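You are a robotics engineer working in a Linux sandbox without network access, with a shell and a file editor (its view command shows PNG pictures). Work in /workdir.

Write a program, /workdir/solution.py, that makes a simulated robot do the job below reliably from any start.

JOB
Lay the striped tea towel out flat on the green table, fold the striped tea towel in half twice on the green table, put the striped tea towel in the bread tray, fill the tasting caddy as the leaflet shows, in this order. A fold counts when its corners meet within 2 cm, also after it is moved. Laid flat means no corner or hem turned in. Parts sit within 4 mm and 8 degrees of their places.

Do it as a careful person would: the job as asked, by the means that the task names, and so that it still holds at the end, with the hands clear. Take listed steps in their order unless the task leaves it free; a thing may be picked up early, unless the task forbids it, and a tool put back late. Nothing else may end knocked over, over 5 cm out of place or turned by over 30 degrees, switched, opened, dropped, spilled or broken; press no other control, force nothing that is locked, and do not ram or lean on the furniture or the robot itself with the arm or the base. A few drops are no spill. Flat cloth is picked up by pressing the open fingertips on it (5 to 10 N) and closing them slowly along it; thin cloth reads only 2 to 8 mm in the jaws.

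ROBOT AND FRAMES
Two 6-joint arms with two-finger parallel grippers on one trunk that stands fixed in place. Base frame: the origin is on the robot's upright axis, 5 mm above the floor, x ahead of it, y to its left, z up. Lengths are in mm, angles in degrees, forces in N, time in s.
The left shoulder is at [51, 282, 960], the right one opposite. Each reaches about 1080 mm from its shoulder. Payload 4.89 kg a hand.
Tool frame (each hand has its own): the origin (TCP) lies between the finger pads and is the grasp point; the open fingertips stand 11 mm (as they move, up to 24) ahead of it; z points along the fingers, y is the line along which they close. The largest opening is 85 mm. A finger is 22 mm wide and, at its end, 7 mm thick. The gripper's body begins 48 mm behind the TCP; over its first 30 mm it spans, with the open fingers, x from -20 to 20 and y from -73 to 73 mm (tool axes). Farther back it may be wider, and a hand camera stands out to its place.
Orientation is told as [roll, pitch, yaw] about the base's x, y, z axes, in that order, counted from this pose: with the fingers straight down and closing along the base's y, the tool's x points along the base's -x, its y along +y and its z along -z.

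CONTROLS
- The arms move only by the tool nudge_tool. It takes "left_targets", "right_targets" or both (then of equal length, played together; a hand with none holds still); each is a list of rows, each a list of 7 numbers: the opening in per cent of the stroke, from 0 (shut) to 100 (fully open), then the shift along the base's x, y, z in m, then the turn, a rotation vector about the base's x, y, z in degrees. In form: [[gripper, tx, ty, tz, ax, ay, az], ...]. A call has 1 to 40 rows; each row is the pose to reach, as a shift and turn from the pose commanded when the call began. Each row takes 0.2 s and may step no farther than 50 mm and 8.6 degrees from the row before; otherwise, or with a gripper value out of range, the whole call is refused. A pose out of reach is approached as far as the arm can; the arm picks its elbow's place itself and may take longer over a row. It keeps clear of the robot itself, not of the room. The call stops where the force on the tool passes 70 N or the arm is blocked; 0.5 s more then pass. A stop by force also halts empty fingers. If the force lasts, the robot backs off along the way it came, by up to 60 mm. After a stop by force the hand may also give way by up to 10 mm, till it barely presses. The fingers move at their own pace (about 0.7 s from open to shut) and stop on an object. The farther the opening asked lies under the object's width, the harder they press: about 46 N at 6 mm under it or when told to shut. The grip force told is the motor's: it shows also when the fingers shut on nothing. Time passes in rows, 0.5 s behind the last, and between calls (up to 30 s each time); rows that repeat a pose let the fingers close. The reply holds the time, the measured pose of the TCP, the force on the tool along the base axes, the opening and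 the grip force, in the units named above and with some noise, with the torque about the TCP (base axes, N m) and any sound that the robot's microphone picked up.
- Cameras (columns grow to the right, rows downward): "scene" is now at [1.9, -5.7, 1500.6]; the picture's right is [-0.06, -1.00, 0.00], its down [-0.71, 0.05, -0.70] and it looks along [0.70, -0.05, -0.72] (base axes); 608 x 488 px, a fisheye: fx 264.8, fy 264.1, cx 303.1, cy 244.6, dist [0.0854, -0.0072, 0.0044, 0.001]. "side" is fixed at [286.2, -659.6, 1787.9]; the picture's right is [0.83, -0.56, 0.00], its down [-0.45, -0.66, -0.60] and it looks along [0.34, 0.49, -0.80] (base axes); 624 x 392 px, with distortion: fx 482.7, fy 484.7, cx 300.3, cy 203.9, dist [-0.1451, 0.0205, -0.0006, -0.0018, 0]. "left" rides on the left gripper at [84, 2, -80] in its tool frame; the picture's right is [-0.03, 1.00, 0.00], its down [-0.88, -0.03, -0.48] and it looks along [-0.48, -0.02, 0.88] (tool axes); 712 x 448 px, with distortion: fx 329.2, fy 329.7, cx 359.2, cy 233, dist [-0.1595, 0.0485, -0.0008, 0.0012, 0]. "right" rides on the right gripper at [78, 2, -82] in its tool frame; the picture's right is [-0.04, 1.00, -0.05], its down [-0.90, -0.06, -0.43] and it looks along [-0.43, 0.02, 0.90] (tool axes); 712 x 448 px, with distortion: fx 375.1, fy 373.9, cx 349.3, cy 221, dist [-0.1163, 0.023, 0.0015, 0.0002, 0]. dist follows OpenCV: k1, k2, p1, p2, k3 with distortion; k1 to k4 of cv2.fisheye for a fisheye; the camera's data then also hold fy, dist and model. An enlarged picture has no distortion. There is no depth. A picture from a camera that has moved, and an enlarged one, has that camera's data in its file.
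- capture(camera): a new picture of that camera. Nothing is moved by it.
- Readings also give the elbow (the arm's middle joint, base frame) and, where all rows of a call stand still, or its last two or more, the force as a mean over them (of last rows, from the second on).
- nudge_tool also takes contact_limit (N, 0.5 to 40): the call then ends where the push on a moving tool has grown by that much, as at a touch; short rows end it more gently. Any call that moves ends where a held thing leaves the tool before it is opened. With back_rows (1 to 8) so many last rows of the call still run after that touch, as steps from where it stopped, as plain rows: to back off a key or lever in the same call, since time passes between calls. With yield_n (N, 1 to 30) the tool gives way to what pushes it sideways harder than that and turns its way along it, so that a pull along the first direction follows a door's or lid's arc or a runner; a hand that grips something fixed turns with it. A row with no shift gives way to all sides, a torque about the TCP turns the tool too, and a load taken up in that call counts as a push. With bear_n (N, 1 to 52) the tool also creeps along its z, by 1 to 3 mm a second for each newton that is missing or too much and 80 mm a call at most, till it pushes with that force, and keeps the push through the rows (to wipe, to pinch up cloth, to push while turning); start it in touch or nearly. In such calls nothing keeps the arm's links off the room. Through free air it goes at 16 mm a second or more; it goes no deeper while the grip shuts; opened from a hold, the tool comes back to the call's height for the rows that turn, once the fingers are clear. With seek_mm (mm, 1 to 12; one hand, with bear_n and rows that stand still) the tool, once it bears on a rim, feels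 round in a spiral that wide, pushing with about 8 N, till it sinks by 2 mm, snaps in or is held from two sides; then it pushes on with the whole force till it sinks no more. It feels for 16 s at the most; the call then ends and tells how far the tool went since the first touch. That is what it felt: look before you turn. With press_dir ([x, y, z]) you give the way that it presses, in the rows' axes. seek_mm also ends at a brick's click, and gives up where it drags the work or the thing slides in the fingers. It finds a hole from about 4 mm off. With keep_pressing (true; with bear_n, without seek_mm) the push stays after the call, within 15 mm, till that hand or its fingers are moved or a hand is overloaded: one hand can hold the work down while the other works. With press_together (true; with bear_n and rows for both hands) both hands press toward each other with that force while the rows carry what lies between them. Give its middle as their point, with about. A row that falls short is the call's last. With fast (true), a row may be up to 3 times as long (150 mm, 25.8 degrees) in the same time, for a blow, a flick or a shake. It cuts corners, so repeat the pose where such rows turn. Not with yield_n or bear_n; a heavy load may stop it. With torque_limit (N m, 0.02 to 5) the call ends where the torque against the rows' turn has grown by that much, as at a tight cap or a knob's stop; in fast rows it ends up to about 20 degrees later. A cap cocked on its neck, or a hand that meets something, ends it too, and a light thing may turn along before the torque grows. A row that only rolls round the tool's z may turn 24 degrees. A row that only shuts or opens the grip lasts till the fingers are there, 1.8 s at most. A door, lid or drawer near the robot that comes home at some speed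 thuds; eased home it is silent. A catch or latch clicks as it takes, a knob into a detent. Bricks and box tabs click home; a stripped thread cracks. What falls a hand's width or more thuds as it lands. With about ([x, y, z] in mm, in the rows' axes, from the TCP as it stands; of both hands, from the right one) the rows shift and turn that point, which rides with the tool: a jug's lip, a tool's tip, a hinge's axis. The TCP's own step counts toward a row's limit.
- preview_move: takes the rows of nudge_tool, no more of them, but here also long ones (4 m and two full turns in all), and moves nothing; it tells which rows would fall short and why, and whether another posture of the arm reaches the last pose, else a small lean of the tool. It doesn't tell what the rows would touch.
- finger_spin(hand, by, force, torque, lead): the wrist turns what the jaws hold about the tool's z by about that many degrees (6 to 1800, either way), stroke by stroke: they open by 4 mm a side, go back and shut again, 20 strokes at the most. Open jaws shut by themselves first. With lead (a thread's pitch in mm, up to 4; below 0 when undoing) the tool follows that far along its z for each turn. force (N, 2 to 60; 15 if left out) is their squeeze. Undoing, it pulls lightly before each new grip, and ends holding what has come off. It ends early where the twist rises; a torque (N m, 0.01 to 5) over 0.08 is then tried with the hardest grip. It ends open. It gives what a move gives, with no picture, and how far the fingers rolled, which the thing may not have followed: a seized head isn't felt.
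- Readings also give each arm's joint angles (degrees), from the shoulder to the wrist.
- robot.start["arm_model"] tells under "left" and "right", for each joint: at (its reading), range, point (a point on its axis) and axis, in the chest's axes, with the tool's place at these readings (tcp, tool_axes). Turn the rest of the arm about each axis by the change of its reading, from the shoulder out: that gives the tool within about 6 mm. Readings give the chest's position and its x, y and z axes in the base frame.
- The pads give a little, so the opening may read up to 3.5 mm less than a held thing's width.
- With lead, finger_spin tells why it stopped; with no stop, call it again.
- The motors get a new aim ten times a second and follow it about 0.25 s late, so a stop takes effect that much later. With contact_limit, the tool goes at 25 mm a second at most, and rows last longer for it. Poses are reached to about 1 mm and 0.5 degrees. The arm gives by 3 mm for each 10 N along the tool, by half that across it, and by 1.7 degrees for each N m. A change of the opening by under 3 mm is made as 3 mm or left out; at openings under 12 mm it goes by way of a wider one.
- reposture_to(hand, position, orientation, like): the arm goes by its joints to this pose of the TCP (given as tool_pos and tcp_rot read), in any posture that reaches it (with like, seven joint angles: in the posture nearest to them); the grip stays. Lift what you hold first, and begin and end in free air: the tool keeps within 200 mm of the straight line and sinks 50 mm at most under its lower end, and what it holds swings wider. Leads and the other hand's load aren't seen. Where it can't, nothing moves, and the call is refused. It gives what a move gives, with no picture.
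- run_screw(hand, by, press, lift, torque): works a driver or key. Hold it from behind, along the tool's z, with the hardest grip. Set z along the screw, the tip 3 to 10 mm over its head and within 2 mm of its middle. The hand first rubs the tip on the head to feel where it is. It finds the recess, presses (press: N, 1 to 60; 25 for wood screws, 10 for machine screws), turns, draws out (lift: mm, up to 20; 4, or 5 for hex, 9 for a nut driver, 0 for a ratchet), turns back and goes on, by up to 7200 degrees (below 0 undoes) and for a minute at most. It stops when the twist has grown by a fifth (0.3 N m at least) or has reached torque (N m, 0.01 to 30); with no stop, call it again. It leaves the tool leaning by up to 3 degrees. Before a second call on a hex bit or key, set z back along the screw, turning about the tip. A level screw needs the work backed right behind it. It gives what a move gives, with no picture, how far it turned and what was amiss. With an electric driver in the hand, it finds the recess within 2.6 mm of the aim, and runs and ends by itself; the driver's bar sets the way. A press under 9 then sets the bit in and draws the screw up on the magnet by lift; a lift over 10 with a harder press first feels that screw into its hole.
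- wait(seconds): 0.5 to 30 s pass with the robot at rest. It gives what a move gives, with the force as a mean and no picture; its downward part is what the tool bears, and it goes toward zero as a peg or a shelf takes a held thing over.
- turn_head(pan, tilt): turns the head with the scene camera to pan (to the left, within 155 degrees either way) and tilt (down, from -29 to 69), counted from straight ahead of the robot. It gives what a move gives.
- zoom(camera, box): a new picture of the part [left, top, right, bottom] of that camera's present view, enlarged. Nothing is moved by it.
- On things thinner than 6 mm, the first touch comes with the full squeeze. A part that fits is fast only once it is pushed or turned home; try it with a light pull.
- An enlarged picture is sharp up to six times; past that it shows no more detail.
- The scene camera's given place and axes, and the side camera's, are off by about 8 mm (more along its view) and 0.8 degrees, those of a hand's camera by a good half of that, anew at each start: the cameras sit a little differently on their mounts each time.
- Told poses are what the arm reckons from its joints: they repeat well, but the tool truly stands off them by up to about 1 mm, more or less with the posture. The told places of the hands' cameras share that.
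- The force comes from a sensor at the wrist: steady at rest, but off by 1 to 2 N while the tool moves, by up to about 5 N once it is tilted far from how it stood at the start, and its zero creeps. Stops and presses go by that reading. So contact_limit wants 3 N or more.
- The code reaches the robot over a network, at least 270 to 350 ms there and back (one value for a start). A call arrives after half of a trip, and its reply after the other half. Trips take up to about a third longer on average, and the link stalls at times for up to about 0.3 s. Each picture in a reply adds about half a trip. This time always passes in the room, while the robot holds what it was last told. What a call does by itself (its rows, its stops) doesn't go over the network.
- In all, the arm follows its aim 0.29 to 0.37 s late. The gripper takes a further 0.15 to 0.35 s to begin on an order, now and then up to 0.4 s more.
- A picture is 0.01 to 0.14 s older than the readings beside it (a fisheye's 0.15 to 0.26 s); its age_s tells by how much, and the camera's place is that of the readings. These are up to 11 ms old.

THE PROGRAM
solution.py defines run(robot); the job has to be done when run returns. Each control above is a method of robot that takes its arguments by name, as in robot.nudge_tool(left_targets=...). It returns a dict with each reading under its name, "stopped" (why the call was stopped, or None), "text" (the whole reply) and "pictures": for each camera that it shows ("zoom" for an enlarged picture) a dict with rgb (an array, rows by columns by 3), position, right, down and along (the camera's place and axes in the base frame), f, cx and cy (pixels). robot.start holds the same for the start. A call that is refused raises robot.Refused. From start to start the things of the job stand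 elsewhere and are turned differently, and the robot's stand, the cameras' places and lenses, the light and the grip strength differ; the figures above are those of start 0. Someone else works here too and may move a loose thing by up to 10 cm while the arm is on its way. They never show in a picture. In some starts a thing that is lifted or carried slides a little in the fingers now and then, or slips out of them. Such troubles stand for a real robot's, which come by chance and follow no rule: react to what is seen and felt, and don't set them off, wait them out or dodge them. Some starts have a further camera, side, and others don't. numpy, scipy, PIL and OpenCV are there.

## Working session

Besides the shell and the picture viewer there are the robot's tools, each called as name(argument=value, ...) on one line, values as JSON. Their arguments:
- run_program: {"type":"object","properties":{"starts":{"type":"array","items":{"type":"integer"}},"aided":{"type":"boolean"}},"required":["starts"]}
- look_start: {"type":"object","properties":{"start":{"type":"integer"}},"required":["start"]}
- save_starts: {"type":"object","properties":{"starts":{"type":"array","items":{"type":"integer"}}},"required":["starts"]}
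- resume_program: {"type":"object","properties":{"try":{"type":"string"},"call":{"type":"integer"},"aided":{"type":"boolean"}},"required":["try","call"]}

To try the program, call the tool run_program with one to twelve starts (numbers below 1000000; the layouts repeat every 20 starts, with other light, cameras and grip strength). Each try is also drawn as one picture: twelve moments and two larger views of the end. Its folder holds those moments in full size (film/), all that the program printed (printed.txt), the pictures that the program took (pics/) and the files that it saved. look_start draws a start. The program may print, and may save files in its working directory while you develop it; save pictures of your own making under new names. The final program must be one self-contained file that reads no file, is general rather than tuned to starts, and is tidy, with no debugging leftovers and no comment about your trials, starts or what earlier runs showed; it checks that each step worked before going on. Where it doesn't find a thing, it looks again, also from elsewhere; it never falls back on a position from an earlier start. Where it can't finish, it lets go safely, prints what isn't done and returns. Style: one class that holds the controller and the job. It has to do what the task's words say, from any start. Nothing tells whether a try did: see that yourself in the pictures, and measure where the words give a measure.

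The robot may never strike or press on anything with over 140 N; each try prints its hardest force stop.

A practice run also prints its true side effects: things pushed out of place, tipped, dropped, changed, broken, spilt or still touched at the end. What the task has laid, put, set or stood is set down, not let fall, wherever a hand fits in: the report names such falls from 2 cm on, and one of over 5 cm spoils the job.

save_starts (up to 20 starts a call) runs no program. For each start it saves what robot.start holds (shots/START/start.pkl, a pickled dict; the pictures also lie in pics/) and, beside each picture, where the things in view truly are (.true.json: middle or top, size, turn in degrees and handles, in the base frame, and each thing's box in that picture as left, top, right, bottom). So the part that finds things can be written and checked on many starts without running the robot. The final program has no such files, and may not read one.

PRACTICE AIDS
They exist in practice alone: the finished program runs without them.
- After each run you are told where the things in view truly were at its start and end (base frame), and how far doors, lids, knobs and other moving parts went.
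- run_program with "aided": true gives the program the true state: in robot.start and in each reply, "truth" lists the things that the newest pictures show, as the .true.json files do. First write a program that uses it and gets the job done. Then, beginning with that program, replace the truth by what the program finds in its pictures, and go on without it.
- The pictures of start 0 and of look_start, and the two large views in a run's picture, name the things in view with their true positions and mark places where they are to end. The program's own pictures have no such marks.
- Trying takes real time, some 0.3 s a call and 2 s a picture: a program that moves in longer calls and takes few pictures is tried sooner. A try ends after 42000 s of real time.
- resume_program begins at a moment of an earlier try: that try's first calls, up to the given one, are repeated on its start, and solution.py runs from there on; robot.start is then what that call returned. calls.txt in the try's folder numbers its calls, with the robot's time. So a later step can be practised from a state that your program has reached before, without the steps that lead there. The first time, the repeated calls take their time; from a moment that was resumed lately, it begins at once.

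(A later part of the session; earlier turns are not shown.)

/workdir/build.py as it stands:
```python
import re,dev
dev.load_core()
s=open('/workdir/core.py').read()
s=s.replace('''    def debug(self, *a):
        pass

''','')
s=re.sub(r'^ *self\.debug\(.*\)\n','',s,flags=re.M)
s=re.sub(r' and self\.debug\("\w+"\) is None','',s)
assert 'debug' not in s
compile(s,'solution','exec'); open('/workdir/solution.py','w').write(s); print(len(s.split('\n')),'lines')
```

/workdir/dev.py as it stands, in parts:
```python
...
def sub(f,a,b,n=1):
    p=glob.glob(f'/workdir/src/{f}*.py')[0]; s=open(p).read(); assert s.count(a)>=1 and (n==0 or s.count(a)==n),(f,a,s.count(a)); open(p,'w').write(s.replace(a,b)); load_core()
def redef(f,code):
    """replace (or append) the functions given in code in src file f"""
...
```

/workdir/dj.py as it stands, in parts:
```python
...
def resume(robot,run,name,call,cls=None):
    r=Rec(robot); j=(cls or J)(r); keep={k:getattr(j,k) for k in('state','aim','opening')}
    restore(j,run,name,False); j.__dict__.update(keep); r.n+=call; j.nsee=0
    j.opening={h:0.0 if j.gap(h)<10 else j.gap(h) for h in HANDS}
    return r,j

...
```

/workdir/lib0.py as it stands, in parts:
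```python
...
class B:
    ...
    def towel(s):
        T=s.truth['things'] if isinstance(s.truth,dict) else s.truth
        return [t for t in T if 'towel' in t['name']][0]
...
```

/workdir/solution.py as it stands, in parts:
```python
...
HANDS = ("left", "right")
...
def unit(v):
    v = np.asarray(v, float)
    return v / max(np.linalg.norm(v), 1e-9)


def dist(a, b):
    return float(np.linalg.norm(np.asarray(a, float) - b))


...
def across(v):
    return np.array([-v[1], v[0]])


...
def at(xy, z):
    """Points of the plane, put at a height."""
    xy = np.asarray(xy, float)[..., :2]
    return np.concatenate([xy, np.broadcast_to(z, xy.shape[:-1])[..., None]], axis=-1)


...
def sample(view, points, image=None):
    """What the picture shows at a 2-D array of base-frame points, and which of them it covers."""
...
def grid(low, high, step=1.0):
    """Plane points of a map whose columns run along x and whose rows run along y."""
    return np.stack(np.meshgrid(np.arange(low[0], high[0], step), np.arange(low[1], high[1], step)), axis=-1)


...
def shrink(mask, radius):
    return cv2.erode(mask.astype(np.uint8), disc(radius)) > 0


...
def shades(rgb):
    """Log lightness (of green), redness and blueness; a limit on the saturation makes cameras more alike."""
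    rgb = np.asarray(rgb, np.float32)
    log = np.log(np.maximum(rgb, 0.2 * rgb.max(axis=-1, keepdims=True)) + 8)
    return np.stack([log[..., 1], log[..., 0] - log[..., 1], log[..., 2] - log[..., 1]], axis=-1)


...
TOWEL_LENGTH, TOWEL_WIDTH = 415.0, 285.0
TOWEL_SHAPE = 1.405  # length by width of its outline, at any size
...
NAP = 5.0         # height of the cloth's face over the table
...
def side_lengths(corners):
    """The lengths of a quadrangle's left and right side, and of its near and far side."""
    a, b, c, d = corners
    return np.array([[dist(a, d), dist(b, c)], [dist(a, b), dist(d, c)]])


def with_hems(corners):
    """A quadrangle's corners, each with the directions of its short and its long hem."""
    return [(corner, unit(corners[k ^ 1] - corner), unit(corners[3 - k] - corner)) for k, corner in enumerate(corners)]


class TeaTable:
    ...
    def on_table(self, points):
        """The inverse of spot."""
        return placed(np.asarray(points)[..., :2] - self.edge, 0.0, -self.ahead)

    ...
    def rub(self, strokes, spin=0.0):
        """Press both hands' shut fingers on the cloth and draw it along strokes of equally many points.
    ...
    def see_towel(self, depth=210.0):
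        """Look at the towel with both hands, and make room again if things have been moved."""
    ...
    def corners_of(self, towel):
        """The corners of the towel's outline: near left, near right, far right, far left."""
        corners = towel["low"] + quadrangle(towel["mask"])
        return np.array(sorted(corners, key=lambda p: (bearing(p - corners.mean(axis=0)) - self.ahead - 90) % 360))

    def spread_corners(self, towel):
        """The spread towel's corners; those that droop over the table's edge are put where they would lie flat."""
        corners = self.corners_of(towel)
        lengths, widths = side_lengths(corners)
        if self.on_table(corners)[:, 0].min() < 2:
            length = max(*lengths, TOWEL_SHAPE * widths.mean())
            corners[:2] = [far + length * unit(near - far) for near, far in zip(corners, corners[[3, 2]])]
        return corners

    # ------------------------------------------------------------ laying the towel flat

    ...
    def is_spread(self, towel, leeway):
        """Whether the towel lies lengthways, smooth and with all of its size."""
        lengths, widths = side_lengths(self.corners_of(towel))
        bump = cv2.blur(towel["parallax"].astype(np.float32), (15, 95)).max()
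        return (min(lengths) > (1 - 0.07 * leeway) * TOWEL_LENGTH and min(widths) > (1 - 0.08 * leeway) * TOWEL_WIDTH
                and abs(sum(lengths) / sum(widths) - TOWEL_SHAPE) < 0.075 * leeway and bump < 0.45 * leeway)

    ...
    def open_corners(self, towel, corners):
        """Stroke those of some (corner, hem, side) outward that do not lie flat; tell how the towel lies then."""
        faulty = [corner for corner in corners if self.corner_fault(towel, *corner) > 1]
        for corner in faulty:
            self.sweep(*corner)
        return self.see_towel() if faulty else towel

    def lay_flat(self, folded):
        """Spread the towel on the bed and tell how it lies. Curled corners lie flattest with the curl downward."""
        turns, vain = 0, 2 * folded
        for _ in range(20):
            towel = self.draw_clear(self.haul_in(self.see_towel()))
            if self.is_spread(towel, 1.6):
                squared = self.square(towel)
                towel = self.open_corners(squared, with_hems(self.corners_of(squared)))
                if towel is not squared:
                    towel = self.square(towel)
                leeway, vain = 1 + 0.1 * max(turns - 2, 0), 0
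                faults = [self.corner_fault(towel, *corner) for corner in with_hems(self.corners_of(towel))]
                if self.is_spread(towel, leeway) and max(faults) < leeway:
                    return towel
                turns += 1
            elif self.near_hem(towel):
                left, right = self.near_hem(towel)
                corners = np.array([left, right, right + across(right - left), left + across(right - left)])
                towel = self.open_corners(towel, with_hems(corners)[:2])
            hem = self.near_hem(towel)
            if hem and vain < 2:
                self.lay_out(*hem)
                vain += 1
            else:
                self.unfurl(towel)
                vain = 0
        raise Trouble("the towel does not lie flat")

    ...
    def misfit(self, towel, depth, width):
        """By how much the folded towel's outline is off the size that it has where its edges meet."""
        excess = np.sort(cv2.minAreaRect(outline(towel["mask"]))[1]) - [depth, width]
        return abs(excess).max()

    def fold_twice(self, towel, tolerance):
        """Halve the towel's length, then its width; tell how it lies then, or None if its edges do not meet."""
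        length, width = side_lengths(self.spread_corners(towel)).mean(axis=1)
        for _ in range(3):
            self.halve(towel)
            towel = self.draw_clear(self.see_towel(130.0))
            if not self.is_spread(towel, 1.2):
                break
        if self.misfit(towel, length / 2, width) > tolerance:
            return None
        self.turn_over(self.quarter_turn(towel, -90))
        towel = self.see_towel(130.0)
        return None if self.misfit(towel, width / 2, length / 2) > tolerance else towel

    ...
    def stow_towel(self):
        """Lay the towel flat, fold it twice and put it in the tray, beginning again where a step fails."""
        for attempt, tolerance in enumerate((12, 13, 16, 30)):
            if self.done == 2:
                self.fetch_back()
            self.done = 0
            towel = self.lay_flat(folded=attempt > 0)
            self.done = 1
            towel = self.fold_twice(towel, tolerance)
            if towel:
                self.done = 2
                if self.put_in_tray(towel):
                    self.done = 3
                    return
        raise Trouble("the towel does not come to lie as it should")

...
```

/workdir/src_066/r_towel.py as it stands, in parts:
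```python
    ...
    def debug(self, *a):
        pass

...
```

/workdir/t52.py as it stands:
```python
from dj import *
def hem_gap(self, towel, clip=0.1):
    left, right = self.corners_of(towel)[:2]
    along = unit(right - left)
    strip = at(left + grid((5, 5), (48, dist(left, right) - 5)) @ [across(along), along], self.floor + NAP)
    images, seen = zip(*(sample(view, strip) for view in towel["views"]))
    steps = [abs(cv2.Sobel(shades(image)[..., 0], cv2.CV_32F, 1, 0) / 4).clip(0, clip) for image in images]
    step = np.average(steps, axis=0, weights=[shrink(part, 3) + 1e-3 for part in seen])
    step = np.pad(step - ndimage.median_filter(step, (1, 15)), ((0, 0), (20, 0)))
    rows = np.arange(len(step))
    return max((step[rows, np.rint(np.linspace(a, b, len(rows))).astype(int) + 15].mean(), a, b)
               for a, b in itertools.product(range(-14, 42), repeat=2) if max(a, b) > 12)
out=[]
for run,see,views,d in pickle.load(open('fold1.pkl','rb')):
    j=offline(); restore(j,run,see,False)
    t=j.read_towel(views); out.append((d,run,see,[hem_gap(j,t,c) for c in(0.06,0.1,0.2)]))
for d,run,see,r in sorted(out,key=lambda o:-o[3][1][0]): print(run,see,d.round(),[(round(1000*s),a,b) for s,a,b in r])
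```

```bash
cd /workdir && time python3 t52.py 2>&1 | head -70
```

```text
069_start99 see13 [ 5. 18.] [(14, 1, 31), (32, 1, 31), (76, 1, 31)]
058_start67 see62 [24. -1.] [(18, 25, 2), (32, 25, 2), (57, 25, 2)]
059_start74 see11 [33.  1.] [(14, 25, 6), (28, 29, 5), (61, 31, 3)]
069_start99 see13 [28.  3.] [(13, 33, -2), (27, 33, -1), (57, 33, -1)]
058_start67 see40 [30. -3.] [(12, 32, 6), (26, 32, 6), (51, 33, 2)]
069_start99 see13 [ 0. 10.] [(9, -3, 15), (21, -3, 15), (43, -3, 15)]
069_start99 see13 [28.  3.] [(10, 33, 5), (19, 33, 5), (42, 36, 4)]
058_start61 see22 [-2.  6.] [(10, 7, 13), (16, 6, 13), (32, 6, 13)]
059_start73 see37 [1. 4.] [(8, 7, 14), (16, 22, 5), (26, 22, 4)]
059_start73 see17 [3. 2.] [(8, 17, 35), (16, 21, 24), (25, 21, 24)]
069_start99 see13 [21.  4.] [(9, 18, 6), (16, 20, 4), (26, 23, -1)]
051_start53 see18 [0. 2.] [(8, 5, 14), (14, 5, 14), (23, 5, 14)]
059_start75 see16 [3. 2.] [(7, 7, 18), (13, 7, 17), (17, 7, 17)]
059_start77 see19 [-1. -2.] [(8, 8, 13), (13, 8, 13), (20, -5, 26)]
058_start68 see64 [6. 4.] [(7, 28, 6), (12, 28, 6), (19, 13, 7)]
058_start62 see19 [ 9. -2.] [(8, 6, 20), (12, 5, 20), (16, 5, 20)]
059_start78 see23 [0. 2.] [(7, 6, 17), (12, 6, 17), (14, 6, 17)]
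059_start87 see12 [-1.  1.] [(8, 8, 13), (10, 8, 13), (12, 8, 13)]
059_start89 see15 [ 6. -1.] [(6, 6, 25), (10, 6, 25), (14, 6, 25)]
058_start68 see35 [7. 2.] [(4, 13, 7), (9, 13, 7), (22, 14, 6)]
058_start70 see13 [2. 4.] [(6, 24, 7), (9, 20, 6), (10, 20, 6)]
059_start73 see52 [4. 2.] [(5, 25, 15), (9, 25, 15), (14, 25, 16)]
055_start57 see20 [  0. -36.] [(7, 6, 13), (9, 28, 28), (13, 31, 27)]
059_start76 see17 [2. 2.] [(5, 36, 14), (9, 36, 14), (12, 36, 14)]
051_start46 see22 [5. 2.] [(6, 21, 5), (9, 21, 5), (13, 13, 5)]
058_start66 see11 [1. 4.] [(6, 6, 21), (8, 6, 21), (11, 6, 21)]
058_start64 see25 [-1.  1.] [(6, 6, 21), (8, 6, 21), (12, 6, 21)]
058_start65 see33 [ 3. -1.] [(5, 40, 41), (8, 17, 9), (14, 15, 9)]
058_start63 see32 [3. 1.] [(6, 6, 20), (8, 6, 20), (11, 6, 20)]
059_start79 see33 [ 0. -0.] [(5, 40, 41), (8, 40, 16), (12, 40, 16)]
059_start80 see11 [-2.  5.] [(6, 16, 5), (8, 16, 5), (10, 29, 6)]
059_start74 see58 [1. 2.] [(6, 41, 41), (7, 6, 40), (9, 9, 34)]
055_start60 see25 [-0.  4.] [(6, 6, 15), (7, 27, 6), (8, 28, 7)]
051_start54 see21 [ 0. -3.] [(6, 30, 6), (7, 35, 26), (11, 4, 13)]
055_start55 see25 [0. 0.] [(6, 18, 6), (7, 18, 6), (8, 5, 18)]
055_start56 see27 [ 3. -3.] [(4, 32, 24), (7, 33, 17), (11, 33, 17)]
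059_start74 see44 [ -1. -11.] [(5, 11, 20), (7, 11, 20), (8, 4, 21)]
059_start79 see16 [7. 1.] [(5, 26, 36), (7, 26, 36), (9, 5, 22)]
051_start45 see20 [0. 0.] [(5, 8, 20), (7, 9, 17), (9, 9, 17)]
070_start99 see07 [0. 3.] [(5, 40, 41), (7, 40, 41), (10, 17, 6)]
059_start71 see17 [-2.  1.] [(5, 8, 18), (7, 8, 18), (9, 10, 18)]
059_start72 see22 [-2.  5.] [(4, 32, 29), (5, 28, 5), (8, 27, 7)]
real	0m19.264s
user	0m18.634s
sys	0m1.129s
```

```bash
cd /workdir && cat > e71.py <<'EOF'
from dev import *
redef('r_towel','''
    def spread_corners(self, towel):
        """The spread towel's corners; those that droop over the table's edge are put where they would lie flat."""
        corners = self.corners_of(towel)
        lengths, widths = side_lengths(corners)
        length = max(*lengths, TOWEL_SHAPE * widths.mean())
        corners[:2] = [far + length * unit(near - far) if self.on_table(near)[0] < 2 else near
                       for near, far in zip(corners, corners[[3, 2]])]
        return corners
''')
sub('r_towel','''    def lay_flat(self, folded):
''','''    def tug_side(self, towel):
        """Draw the pleats out of a long hem that is shorter than the other; tell how the towel lies then."""
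        corners = self.spread_corners(towel)
        lengths = side_lengths(corners)[0]
        if np.ptp(lengths) < 9:
            return towel
        ends = [with_hems(corners)[k] for k in ((3, 0), (1, 2))[lengths.argmin()]]
        self.rub({hand: [corner + 35 * hem + (55 - way) * side for way in (0, min(np.ptp(lengths) / 2 + 3, 14))]
                  for hand, (corner, hem, side) in zip(HANDS, ends)})
        return self.see_towel()

    def lay_flat(self, folded):
''')
sub('r_towel','towel = self.open_corners(squared, with_hems(self.corners_of(squared)))','towel = self.tug_side(self.open_corners(squared, with_hems(self.corners_of(squared))))')
sub('r_towel','''                if self.is_spread(towel, leeway) and max(faults) < leeway:
''','''                whole = turns > 0 or towel["mask"].sum() > 0.96 * TOWEL_LENGTH ** 2 / TOWEL_SHAPE
                if whole and self.is_spread(towel, leeway) and max(faults) < leeway:
''')
sub('s_fold','''    def fold_twice(self, towel, tolerance):
''','''    def hem_falls_short(self, towel):
        """Whether the upper half's hem shows as a line on the halved towel, well behind the lower half's."""
        left, right = self.corners_of(towel)[:2]
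        along = unit(right - left)
        strip = at(left + grid((5, 5), (48, dist(left, right) - 5)) @ [across(along), along], self.floor + NAP)
        images, seen = zip(*(sample(view, strip) for view in towel["views"]))
        edges = [abs(cv2.Sobel(shades(image)[..., 0], cv2.CV_32F, 1, 0) / 4).clip(0, 0.2) for image in images]
        edge = np.average(edges, axis=0, weights=[shrink(part, 3) + 1e-3 for part in seen])
        edge = np.pad(edge - ndimage.median_filter(edge, (1, 15)), ((0, 0), (20, 0)))
        rows = np.arange(len(edge))
        clarity = max(edge[rows, np.rint(np.linspace(*ends, len(rows))).astype(int) + 15].mean()
                      for ends in itertools.product(range(-14, 42), repeat=2) if max(ends) > 12)
        self.debug("top hem", 1000 * clarity)
        return clarity > 0.037

    def fold_twice(self, towel, tolerance):
''')
sub('s_fold','''        length, width = side_lengths(self.spread_corners(towel)).mean(axis=1)
''','''        length = (side_lengths(self.spread_corners(towel)).max(axis=1) * [1, TOWEL_SHAPE]).max()
        width = length / TOWEL_SHAPE
''')
sub('s_fold','if self.misfit(towel, length / 2, width) > tolerance:','if self.misfit(towel, length / 2, width) > tolerance or self.hem_falls_short(towel):')
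sub('s_fold','enumerate((12, 13, 16, 30))','enumerate((12, 12, 13, 14, 15, 17))')
EOF
python3 e71.py && python3 build.py && python3 lint.py solution.py | grep -v "unused local"; ls t5*.py; grep -h "DBG folded" runs/05[89]*/log.txt | head -70
```

```text
2194 lines
unused globals {'run'}
missing set() unused {'work', '__init__'}
long []
t5.py
t50.py
t51.py
t52.py
t53.py
t54.py
DBG folded [[9.2, 11.0], 203.54, 284.61]
DBG folded [[7.9, 5.5], 142.3, 203.54]
DBG folded [[5.4, 7.4], 204.95, 290.52]
DBG folded [[3.8, 6.5], 145.26, 204.95]
DBG folded [[6.5, 10.3], 207.95, 291.98]
DBG folded [[7.5, 4.7], 145.99, 207.95]
DBG folded [[2.4, 9.1], 209.35, 288.95]
DBG folded [[9.3, 2.3], 144.48, 209.35]
DBG folded [[9.0, 4.3], 201.93, 293.14]
DBG folded [[2.9, 11.7], 146.57, 201.93]
DBG folded [[8.9, 5.6], 204.1, 292.38]
DBG folded [[3.8, 5.9], 146.19, 204.1]
DBG folded [[14.6, 14.2], 207.09, 285.8]
DBG folded [[4.7, 7.9], 206.23, 292.03]
DBG folded [[7.6, 7.0], 146.02, 206.23]
DBG folded [[10.4, 12.2], 199.08, 286.2]
DBG folded [[9.5, 10.9], 200.32, 287.9]
DBG folded [[5.5, 9.1], 143.95, 200.32]
DBG folded [[8.1, 9.5], 207.18, 290.3]
DBG folded [[8.1, 2.9], 145.15, 207.18]
DBG folded [[4.2, 4.3], 207.78, 293.17]
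DBG folded [[6.7, 3.4], 146.58, 207.78]
DBG folded [[3.1, 5.2], 207.43, 290.81]
DBG folded [[9.8, 2.4], 145.41, 207.43]
DBG folded [[7.6, 13.1], 205.56, 290.34]
DBG folded [[14.5, 10.0], 199.41, 288.24]
DBG folded [[8.4, 8.1], 206.06, 293.08]
DBG folded [[5.1, 6.0], 146.54, 206.06]
DBG folded [[18.8, 18.1], 206.58, 286.92]
DBG folded [[11.9, 14.4], 200.12, 286.17]
DBG folded [[5.2, 9.5], 210.06, 294.49]
DBG folded [[7.9, 2.9], 147.24, 210.06]
DBG folded [[5.6, 9.1], 207.43, 294.83]
DBG folded [[5.0, 6.8], 147.42, 207.43]
DBG folded [[5.4, 4.7], 206.1, 292.44]
DBG folded [[7.1, 4.1], 146.22, 206.1]
DBG folded [[5.5, 8.2], 205.77, 292.61]
DBG folded [[6.6, 5.7], 146.31, 205.77]
DBG folded [[5.3, 4.9], 206.94, 295.17]
DBG folded [[3.6, 6.3], 147.58, 206.94]
DBG folded [[7.9, 12.9], 203.16, 283.15]
DBG folded [[2.8, 9.6], 207.23, 290.38]
DBG folded [[5.8, 4.8], 145.19, 207.23]
DBG folded [[7.7, 9.0], 205.79, 289.91]
DBG folded [[7.3, 4.6], 144.95, 205.79]
DBG folded [[3.3, 6.0], 208.03, 293.01]
DBG folded [[7.0, 4.6], 146.5, 208.03]
DBG folded [[5.3, 7.9], 205.68, 290.08]
DBG folded [[7.0, 6.1], 145.04, 205.68]
```

```bash
cd /workdir && cp solution.py cand_071.py && cat > solution.py <<'EOF'
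import sys; sys.path.insert(0,"/workdir")
from exp import *
def run(robot):
    r,j=resume(robot,'068_start99','room',806)
    j.things_moved=lambda v:False
    t=j.lay_flat(False)
    r.log('AREA',t['mask'].sum()/(TOWEL_LENGTH**2/TOWEL_SHAPE))
    t=j.fold_twice(t,12); r.log('RESULT',t is not None)
EOF
```

```text
(no output)
```

resume_program(try="066_start99", call=806, aided=true)

```text
start 99: the program ran to its end; ended at 2583 s after 87 calls; force stops 0; side effects: none; picture: runs/071_start99/film.png
truly, at the start (base frame, mm): striped tea towel middle [780.0, 21.0, 757.0], its own corners [[863.0, 33.0, 755.0], [838.0, 64.0, 759.0], [640.0, -31.0, 735.0], [763.0, 54.0, 753.0]], 18% lying open; green table top [881.0, 33.0, 734.0], turned -90.0 degrees; bread tray top [883.0, 256.0, 740.0], turned -110.0 degrees; strawberry jam jar middle [925.0, -302.0, 755.0], turned 150.0 degrees; spoon pot middle [652.0, -252.0, 757.0], turned -173.0 degrees; marmalade jar middle [918.0, -116.0, 755.0], turned -145.0 degrees; spoon pot middle [677.0, -339.0, 757.0], turned -153.0 degrees; blueberry jam jar middle [960.0, -225.0, 755.0], turned 166.0 degrees; spoon pot middle [769.0, -141.0, 757.0], turned 175.0 degrees; bread tray middle [883.0, 256.0, 750.0], turned -110.0 degrees; plain mini bagel middle [693.0, -472.0, 746.0], turned -113.0 degrees; tasting caddy middle [823.0, -301.0, 745.0], turned -108.0 degrees
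truly, at the end (base frame, mm): striped tea towel middle [775.0, -22.0, 739.0], its own corners [[850.0, 81.0, 735.0], [683.0, -40.0, 735.0], [834.0, 81.0, 746.0], [849.0, 80.0, 741.0]], 27% lying open; green table top [881.0, 33.0, 734.0], turned -90.0 degrees; bread tray top [887.0, 287.0, 740.0], turned -111.0 degrees; strawberry jam jar middle [925.0, -302.0, 755.0], turned 150.0 degrees; spoon pot middle [652.0, -252.0, 757.0], turned -173.0 degrees; marmalade jar middle [919.0, -377.0, 755.0], turned 159.0 degrees; spoon pot middle [677.0, -339.0, 757.0], turned -153.0 degrees; blueberry jam jar middle [716.0, -283.0, 755.0], turned 176.0 degrees; spoon pot middle [619.0, -363.0, 757.0], turned 160.0 degrees; tasting caddy middle [823.0, -301.0, 745.0], turned -108.0 degrees; bread tray middle [887.0, 287.0, 750.0], turned -111.0 degrees
```

```bash
cd /workdir && cat sv.sh; sh sv.sh 071_start99 | cut -c1-260 | tail -90
```

```text
grep -v "capture\|STATE\|zoom\|^>>\|DBG corner" runs/$1/log.txt | cut -c1-${2:-230}; python3 - <<EOP
from dev import *
fs=sorted(glob.glob('runs/$1/see*.png')); 
ims=[label(cv2.resize(cv2.imread(f),(400,330)),os.path.basename(f)) for f in fs]
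sheet('v/a.png',ims,4,False)
EOP
TC top [[412, 85, 22], [422, -180, 2], [10, -190, 1], [18, 94, 1]] [0.92, 756.0]
#812 nudge_tool t=2377.9 real=8 L[1] [790.2, 82.7, 1045.3] [0, 0, -91] F[-0.1, -0.2, -2.1] g0.0 R[1] [778.7, -121.7, 1044.1] [0, 0, 89] F[-0.8, 1.1, -0.4] g0.0 
#813 nudge_tool t=2381.0 real=11 L[10] [913.3, 57.8, 772.4] [7, -3, -91] F[0.3, -1.3, -0.5] g0.0 R[10] [912.2, -88.2, 772.6] [-4, -2, 89] F[-0.6, 0.7, 0.4] g0.0 
#814 nudge_tool t=2383.9 real=19 L[10] [927.6, 57.5, 759.8] [7, -3, -91] F[-2.9, -0.5, 10.5] g0.0 R[10] [926.4, -88.4, 759.5] [-4, -2, 89] F[-3.9, 1.6, 10.8] g0.0 {'bear_n': 10, 'press_dir': [0, 0, -1]}
#815 nudge_tool t=2386.1 real=23 L[3] [927.8, 57.9, 813.0] [7, -3, -91] F[-0.6, -0.4, -0.8] g14.1 R[3] [926.6, -88.7, 812.7] [-4, -2, 89] F[-1.3, 0.4, -0.4] g14.1 
#816 nudge_tool t=2389.2 real=26 L[11] [789.1, 82.4, 1044.9] [0, 0, -90] F[-0.2, -0.2, -1.6] g14.1 R[11] [778.6, -120.6, 1044.5] [0, 0, 89] F[-1.0, 0.3, 0.5] g14.1 
TC top [[419, 83, 22], [432, -178, 2], [24, -195, 1], [26, 90, 1]] [0.92, 756.0]
DBG spread? [[393.7, 405.7], [284.1, 276.5], 0.86, 0.36, 1.6]
#819 nudge_tool t=2392.3 real=30 L[1] [789.2, 82.4, 1045.0] [0, 0, -90] F[-0.4, -0.3, -1.6] g0.0 R[1] [778.7, -120.6, 1044.4] [0, 0, 89] F[-1.1, 0.3, 0.2] g0.0 
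#820 nudge_tool t=2395.4 real=34 L[10] [657.4, 83.6, 771.7] [0, 0, -90] F[0.4, -0.4, -0.6] g0.0 R[10] [938.0, -113.1, 772.5] [-5, -2, 89] F[-0.5, 1.2, 0.3] g0.0 
#821 nudge_tool t=2399.0 real=47 L[13] [647.5, 87.4, 759.5] [0, 0, -90] F[2.4, -2.6, 11.4] g0.0 R[13] [937.7, -122.1, 759.5] [-5, -2, 89] F[-2.6, 2.3, 10.4] g0.0 {'bear_n': 10, 'press_dir': [0, 0, -1]}
#822 nudge_tool t=2401.1 real=52 L[3] [646.3, 88.5, 814.0] [0, 0, -90] F[-1.0, -1.0, -1.3] g14.1 R[3] [937.3, -122.4, 812.3] [-5, -2, 89] F[-1.0, 0.7, -0.3] g14.1 
#823 nudge_tool t=2404.2 real=55 L[11] [789.3, 82.4, 1045.6] [0, 0, -90] F[-0.2, -0.5, -1.2] g14.1 R[11] [778.9, -120.9, 1044.9] [0, 0, 90] F[-0.6, 0.3, -0.1] g14.1 
TC top [[416, 95, 16], [431, -183, 2], [21, -197, 1], [17, 90, 1]] [0.95, 750.0]
DBG hem? [291.6, 1.0, 0.0, 1.0, 6]
#826 nudge_tool t=2407.8 real=60 L[1] [789.3, 82.4, 1045.6] [0, 0, -90] F[-0.1, -0.9, -1.0] g0.0 R[1] [778.9, -120.9, 1044.8] [0, 0, 90] F[-0.3, 0.5, 0.4] g0.0 
#827 nudge_tool t=2410.9 real=64 L[10] [657.1, 82.4, 771.0] [0, 0, -91] F[-1.4, 0.1, -0.9] g0.0 R[10] [659.0, -119.3, 771.7] [0, 0, 89] F[-0.8, 1.4, -0.5] g0.0 
#828 nudge_tool t=2414.9 real=80 L[15] [618.6, 84.7, 759.3] [1, 0, -91] F[1.9, -0.6, 8.5] g0.0 R[15] [616.1, -116.1, 759.3] [0, 0, 89] F[1.4, -0.1, 10.0] g0.0 {'bear_n': 10, 'press_dir': [0, 0, -1]}
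#829 nudge_tool t=2417.0 real=87 L[3] [616.4, 84.9, 813.9] [0, 0, -91] F[0.0, -0.5, -1.4] g14.1 R[3] [614.0, -116.3, 813.9] [0, 0, 89] F[-1.2, 0.6, -1.1] g14.1 
DBG over []
#830 nudge_tool t=2420.3 real=90 L[12] [545.3, 91.1, 811.9] [48, 0, -90] F[2.0, -0.2, -0.8] g76.2 R[12] [543.2, -121.3, 812.8] [-48, 0, 89] F[-2.2, 3.6, -1.9] g76.2 
#831 nudge_tool t=2422.4 real=92 L[6] [575.0, 90.7, 736.2] [48, 0, -90] F[1.5, 0.2, 0.1] g76.2 R[6] [572.2, -121.0, 736.7] [-48, 0, 89] F[-1.5, 3.6, -2.3] g76.2 
#832 nudge_tool t=2424.0 real=93 L[3] [586.2, 90.7, 736.5] [48, 0, -91] F[1.9, 0.6, -0.3] g76.2 R[3] [583.6, -120.9, 736.3] [-48, 0, 89] F[-2.3, 2.9, -2.3] g76.2 {'contact_limit': 4}
#833 nudge_tool t=2425.7 real=96 L[4] [586.2, 90.6, 775.9] [48, 0, -91] F[1.6, -0.1, -1.0] g76.2 R[4] [583.7, -120.9, 776.0] [-48, 0, 89] F[-1.9, 3.9, -2.7] g76.2 
#834 nudge_tool t=2428.4 real=105 L[9] [554.4, 90.6, 759.6] [48, 0, -91] F[1.9, 0.6, -0.2] g0.0 R[9] [552.7, -120.9, 759.4] [-48, 0, 89] F[-1.3, 3.7, -2.4] g0.0 
#835 nudge_tool t=2429.9 real=108 L[3] [555.7, 90.6, 773.9] [48, 0, -91] F[2.3, 0.2, -0.7] g40.0 R[3] [552.9, -120.8, 773.3] [-48, 0, 89] F[-1.2, 3.1, -2.9] g40.0 
#836 nudge_tool t=2432.8 real=110 L[8] [507.2, 91.5, 863.0] [48, 0, -91] F[2.0, 0.0, -0.4] g40.0 R[8] [505.3, -120.7, 864.1] [-48, 0, 89] F[-1.5, 3.1, -2.8] g40.0 
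#837 nudge_tool t=2436.1 real=113 L[12] [789.7, 82.8, 1046.0] [0, 0, -90] F[-0.2, -1.2, -0.5] g14.1 R[12] [779.0, -121.0, 1044.0] [0, 0, 89] F[-1.0, 1.0, -0.4] g14.1 
TC top [[379, 92, 16], [390, -185, 2], [2, -194, -25], [-8, 91, -24]] [0.9, 750.0]
#840 nudge_tool t=2439.2 real=117 L[1] [789.9, 82.9, 1045.8] [0, 0, -90] F[-0.4, -0.8, -0.3] g0.0 R[1] [779.0, -121.0, 1044.1] [0, 0, 89] F[-0.9, 1.1, -0.4] g0.0 
#841 nudge_tool t=2442.4 real=121 L[10] [883.5, 55.8, 772.7] [7, -3, -91] F[-0.4, -0.8, -0.7] g0.0 R[10] [883.5, -90.7, 771.9] [-4, -1, 89] F[-0.3, 0.2, -0.7] g0.0 
#842 nudge_tool t=2446.4 real=131 L[15] [927.3, 54.9, 759.9] [7, -3, -91] F[-3.3, -0.5, 10.2] g0.0 R[15] [926.8, -91.2, 759.5] [-4, -2, 89] F[-3.2, 1.7, 9.7] g0.0 {'bear_n': 10, 'press_dir': [0, 0, -1]}
#843 nudge_tool t=2448.5 real=135 L[3] [926.9, 55.3, 812.9] [8, -3, -91] F[-0.1, -0.6, -1.1] g14.1 R[3] [926.6, -91.6, 812.8] [-4, -1, 89] F[-0.1, 1.0, -0.2] g14.1 
#844 nudge_tool t=2451.7 real=138 L[11] [789.1, 82.9, 1045.2] [0, 0, -90] F[0.5, -0.6, -0.7] g14.1 R[11] [778.9, -120.9, 1044.7] [0, 0, 89] F[-0.2, 1.0, -0.4] g14.1 
TC top [[414, 94, 18], [429, -184, 2], [18, -194, 1], [21, 92, 1]] [0.94, 752.0]
DBG spread? [[400.0, 406.3], [287.6, 284.4], 0.41, 0.34, 1.6]
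#847 nudge_tool t=2454.8 real=142 L[1] [789.1, 82.9, 1045.2] [0, 0, -90] F[0.0, -0.3, -0.6] g0.0 R[1] [778.8, -120.9, 1044.6] [0, 0, 89] F[-0.7, 0.6, -0.5] g0.0 
#848 nudge_tool t=2457.9 real=146 L[10] [652.3, 87.7, 771.5] [0, 0, -91] F[-0.2, -1.4, 0.0] g0.0 R[10] [936.7, -117.5, 772.3] [-4, -2, 89] F[-0.2, 0.8, -0.1] g0.0 
#849 nudge_tool t=2461.2 real=155 L[12] [644.7, 89.4, 759.3] [0, 0, -91] F[2.3, -1.8, 9.4] g0.0 R[12] [938.1, -124.5, 759.4] [-5, -2, 89] F[-2.8, 3.1, 11.1] g0.0 {'bear_n': 10, 'press_dir': [0, 0, -1]}
#850 nudge_tool t=2463.3 real=160 L[3] [643.3, 90.6, 814.3] [0, 0, -90] F[-0.1, -0.4, -1.1] g14.1 R[3] [937.9, -125.0, 812.3] [-4, -2, 89] F[-0.5, 0.9, -0.1] g14.1 
#851 nudge_tool t=2466.5 real=162 L[11] [789.5, 83.0, 1045.3] [0, 0, -91] F[-0.5, -0.2, -1.0] g14.1 R[11] [778.4, -121.4, 1044.3] [0, 0, 90] F[-0.3, 0.4, 0.0] g14.1 
TC top [[415, 92, 17], [431, -188, 2], [17, -196, 1], [16, 91, 1]] [0.96, 751.0]
DBG spread? [[404.2, 406.3], [292.0, 287.3], -0.38, 0.3, 1.0]
AREA 0.960939236463928
#854 nudge_tool t=2471.0 real=168 L[7] [783.3, 141.6, 882.1] [0, 0, -90] F[0.3, -0.6, -0.8] g40.0 R[7] [782.7, -175.6, 882.0] [0, 0, 90] F[-0.4, 0.9, -0.6] g40.0 
#856 nudge_tool t=2473.7 real=170 L[6] [793.3, 106.0, 769.9] [0, 0, -90] F[-0.1, -1.3, -0.6] g40.0 R[6] [792.4, -140.4, 770.8] [0, 0, 90] F[-0.7, 0.1, -0.1] g40.0 
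#857 nudge_tool t=2489.2 real=214 L[13] [794.2, 106.0, 759.8] [0, 0, -90] F[-0.1, -0.9, 10.0] g1.9 R[13] [793.1, -140.1, 759.6] [0, 0, 90] F[-0.3, 0.1, 8.8] g1.9 {'bear_n': 10, 'press_dir': [0, 0, -1]}
DBG pinched [[1.9, 1.9]]
#858 nudge_tool t=2493.7 real=234 L[17] [792.2, 106.2, 1004.6] [0, 0, -90] F[0.1, -0.2, -1.5] g1.9 R[17] [791.3, -140.7, 1005.0] [0, 0, 90] F[-0.8, 0.3, -0.2] g1.9 
DBG up []
#859 nudge_tool t=2500.0 real=263 L[26] [530.9, 109.2, 827.7] [0, 0, -91] F[-0.2, -0.9, -0.5] g1.9 R[26] [527.7, -138.5, 828.7] [0, 0, 89] F[-0.6, 0.6, 0.1] g1.9 
#860 nudge_tool t=2505.4 real=290 L[21] [817.8, 107.3, 764.0] [-23, -4, -90] F[0.2, -1.9, -0.7] g1.9 R[21] [815.6, -143.2, 763.3] [26, -2, 89] F[-1.7, -1.2, -0.6] g1.9 
#861 nudge_tool t=2507.5 real=298 L[3] [817.6, 107.2, 767.9] [-23, -4, -90] F[-0.3, -1.5, -1.2] g21.8 R[3] [815.7, -143.1, 767.8] [26, -2, 89] F[-1.2, -1.3, -0.6] g21.8 
#862 nudge_tool t=2510.1 real=303 L[7] [837.7, 111.3, 857.5] [-17, -6, -90] F[-0.8, -0.9, 0.1] g21.8 R[7] [838.4, -146.3, 857.2] [19, -5, 89] F[-0.6, -1.5, -0.4] g21.8 
#863 nudge_tool t=2513.0 real=306 L[10] [709.5, 84.2, 1045.2] [0, 0, -91] F[0.4, -0.6, -1.5] g14.1 R[10] [698.8, -120.6, 1044.6] [0, 0, 89] F[-0.8, 1.0, -0.5] g14.1 
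TC top [[43, 94, 1], [39, -191, 1], [42, -196, 2], [44, 93, 7]] [0.49, 745.0]
DBG spread? [[205.5, 203.5], [293.8, 293.5], 0.1, 0.32, 1.2]
DBG folded [[6.6, 4.3], 205.11, 291.97]
DBG top hem [10.68]
#866 nudge_tool t=2516.2 real=310 L[1] [709.5, 84.1, 1045.3] [0, 0, -91] F[0.3, -0.7, -1.2] g0.0 R[1] [698.9, -120.6, 1044.5] [0, 0, 89] F[-0.8, 1.3, -0.6] g0.0 
#867 nudge_tool t=2519.3 real=313 L[10] [643.2, 60.5, 771.2] [0, 0, -46] F[-0.3, -1.8, -0.9] g0.0 R[10] [789.9, -92.4, 771.8] [0, 0, 135] F[-0.5, 0.6, 0.4] g0.0 
#868 nudge_tool t=2528.1 real=365 L[39] [811.6, 62.0, 760.3] [0, 0, -135] F[-2.3, 0.5, 9.4] g0.0 R[39] [658.6, -85.9, 759.9] [0, 0, 44] F[1.7, 0.0, 9.9] g0.0 {'bear_n': 10, 'press_dir': [0, 0, -1]}
#869 nudge_tool t=2530.2 real=371 L[3] [811.4, 61.3, 814.2] [0, 0, -135] F[0.1, -1.1, -1.2] g14.1 R[3] [657.5, -85.0, 814.3] [0, 0, 44] F[-0.9, -0.1, 0.2] g14.1 
#870 nudge_tool t=2533.3 real=374 L[11] [709.9, 84.4, 1046.0] [0, 0, -91] F[0.1, -1.1, -0.6] g14.1 R[11] [699.4, -120.5, 1044.6] [0, 0, 89] F[-0.5, 0.5, -0.3] g14.1 
TC top [[304, 54, 1], [18, 51, 1], [13, 47, 2], [303, 53, 8]] [0.51, 744.0]
DBG ends [[7.3, 49.5, 14.7, -153.7], [306.7, 57.5, 309.1, -147.7]]
#873 nudge_tool t=2539.2 real=380 R[17] [479.7, -530.4, 1070.8] [0, 0, 0] F[0.1, 0.5, -0.8] g85.1 
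#874 nudge_tool t=2542.1 real=382 L[10] [733.5, -13.4, 761.2] [0, 0, -90] F[-0.6, -1.3, -0.8] g84.7 
#875 nudge_tool t=2544.4 real=387 L[7] [734.1, -13.3, 747.0] [0, 0, -90] F[-1.1, 0.3, 9.5] g85.1 {'bear_n': 10, 'press_dir': [0, 0, -1]}
#876 nudge_tool t=2546.2 real=393 L[4] [699.0, -17.3, 746.5] [1, 0, -91] F[2.5, -0.4, 8.6] g85.5 {'bear_n': 10, 'press_dir': [0, 0, -1]}
#877 nudge_tool t=2547.7 real=398 L[3] [696.9, -17.2, 800.9] [0, 0, -91] F[0.6, -1.1, -1.2] g84.7 
#878 nudge_tool t=2552.6 real=402 L[20] [709.1, 84.5, 1045.2] [0, 0, -91] F[-0.9, -0.6, -0.5] g13.7 R[20] [699.0, -120.3, 1044.2] [0, 0, 89] F[-0.9, 0.5, -0.1] g14.1 
TC top [[274, 44, 1], [-6, 52, -4], [-11, 50, -3], [273, 43, 8]] [0.48, 745.0]
DBG ends [[-26.5, 55.5, -19.3, -154.4], [272.9, 46.4, 275.2, -154.1]]
#881 nudge_tool t=2557.3 real=407 L[11] [545.0, 67.9, 811.6] [48, 0, -91] F[2.3, 0.3, 0.3] g76.2 R[11] [542.8, -91.9, 812.0] [-48, 0, 89] F[-1.5, 3.3, -2.4] g77.0 
#882 nudge_tool t=2559.4 real=409 L[6] [574.5, 67.7, 736.1] [48, 0, -91] F[1.4, 0.3, 0.0] g76.2 R[6] [572.5, -92.6, 736.1] [-48, 0, 89] F[-1.8, 3.9, -2.8] g77.0 
#883 nudge_tool t=2561.0 real=410 L[3] [586.2, 67.7, 736.2] [48, 0, -91] F[1.0, -0.4, -0.5] g76.2 R[3] [584.3, -91.9, 736.2] [-48, 0, 90] F[-1.8, 3.7, -2.6] g77.0 {'contact_limit': 4}
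#884 nudge_tool t=2562.7 real=415 L[4] [585.9, 67.7, 776.2] [48, 0, -91] F[1.7, 0.5, -0.1] g76.2 R[4] [584.0, -92.1, 776.2] [-48, 0, 90] F[-1.3, 3.5, -2.6] g77.0 
#885 nudge_tool t=2565.4 real=426 L[9] [554.7, 67.7, 759.8] [48, 0, -91] F[2.5, 0.5, 0.7] g1.5 R[9] [552.9, -91.7, 759.9] [-48, 0, 90] F[-1.5, 3.7, -1.8] g2.2 
DBG pinched [[1.5, 2.2]]
#886 nudge_tool t=2571.8 real=461 L[26] [794.0, 64.0, 818.6] [-17, 0, -91] F[-0.1, -1.2, -0.5] g1.5 R[26] [800.3, -95.4, 817.6] [17, 0, 89] F[-1.3, -0.5, 0.3] g2.2 
DBG aloft [1.0]
#888 nudge_tool t=2574.6 real=473 L[6] [832.8, 65.7, 769.4] [-17, -6, -90] F[0.0, -1.3, -0.9] g1.5 R[6] [840.8, -98.9, 770.3] [18, -5, 88] F[-0.7, -1.2, 2.2] g2.2 
DBG down [[1.5, 2.2]]
#889 nudge_tool t=2576.2 real=480 L[3] [833.0, 65.7, 771.9] [-17, -6, -90] F[-0.6, -0.8, -1.0] g21.5 R[3] [840.6, -98.7, 772.1] [18, -5, 88] F[-0.6, -0.5, -0.4] g21.8 
#890 nudge_tool t=2578.6 real=486 L[7] [848.1, 72.4, 861.5] [-12, -8, -90] F[-0.4, -1.1, -1.1] g21.5 R[7] [856.7, -104.7, 861.9] [13, -7, 89] F[-1.4, -1.1, -0.1] g21.8 
#891 nudge_tool t=2581.6 real=488 L[10] [709.5, 84.5, 1045.4] [0, 0, -91] F[0.0, -0.6, -1.6] g13.7 R[10] [699.2, -120.2, 1044.2] [0, 0, 90] F[-1.5, 1.1, 0.0] g14.1 
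TC top [[274, 47, 1], [109, -76, 1], [258, 47, 12], [273, 46, 7]] [0.27, 762.0]
DBG folded [[25.0, 5.4], 145.99, 205.11]
RESULT False
```

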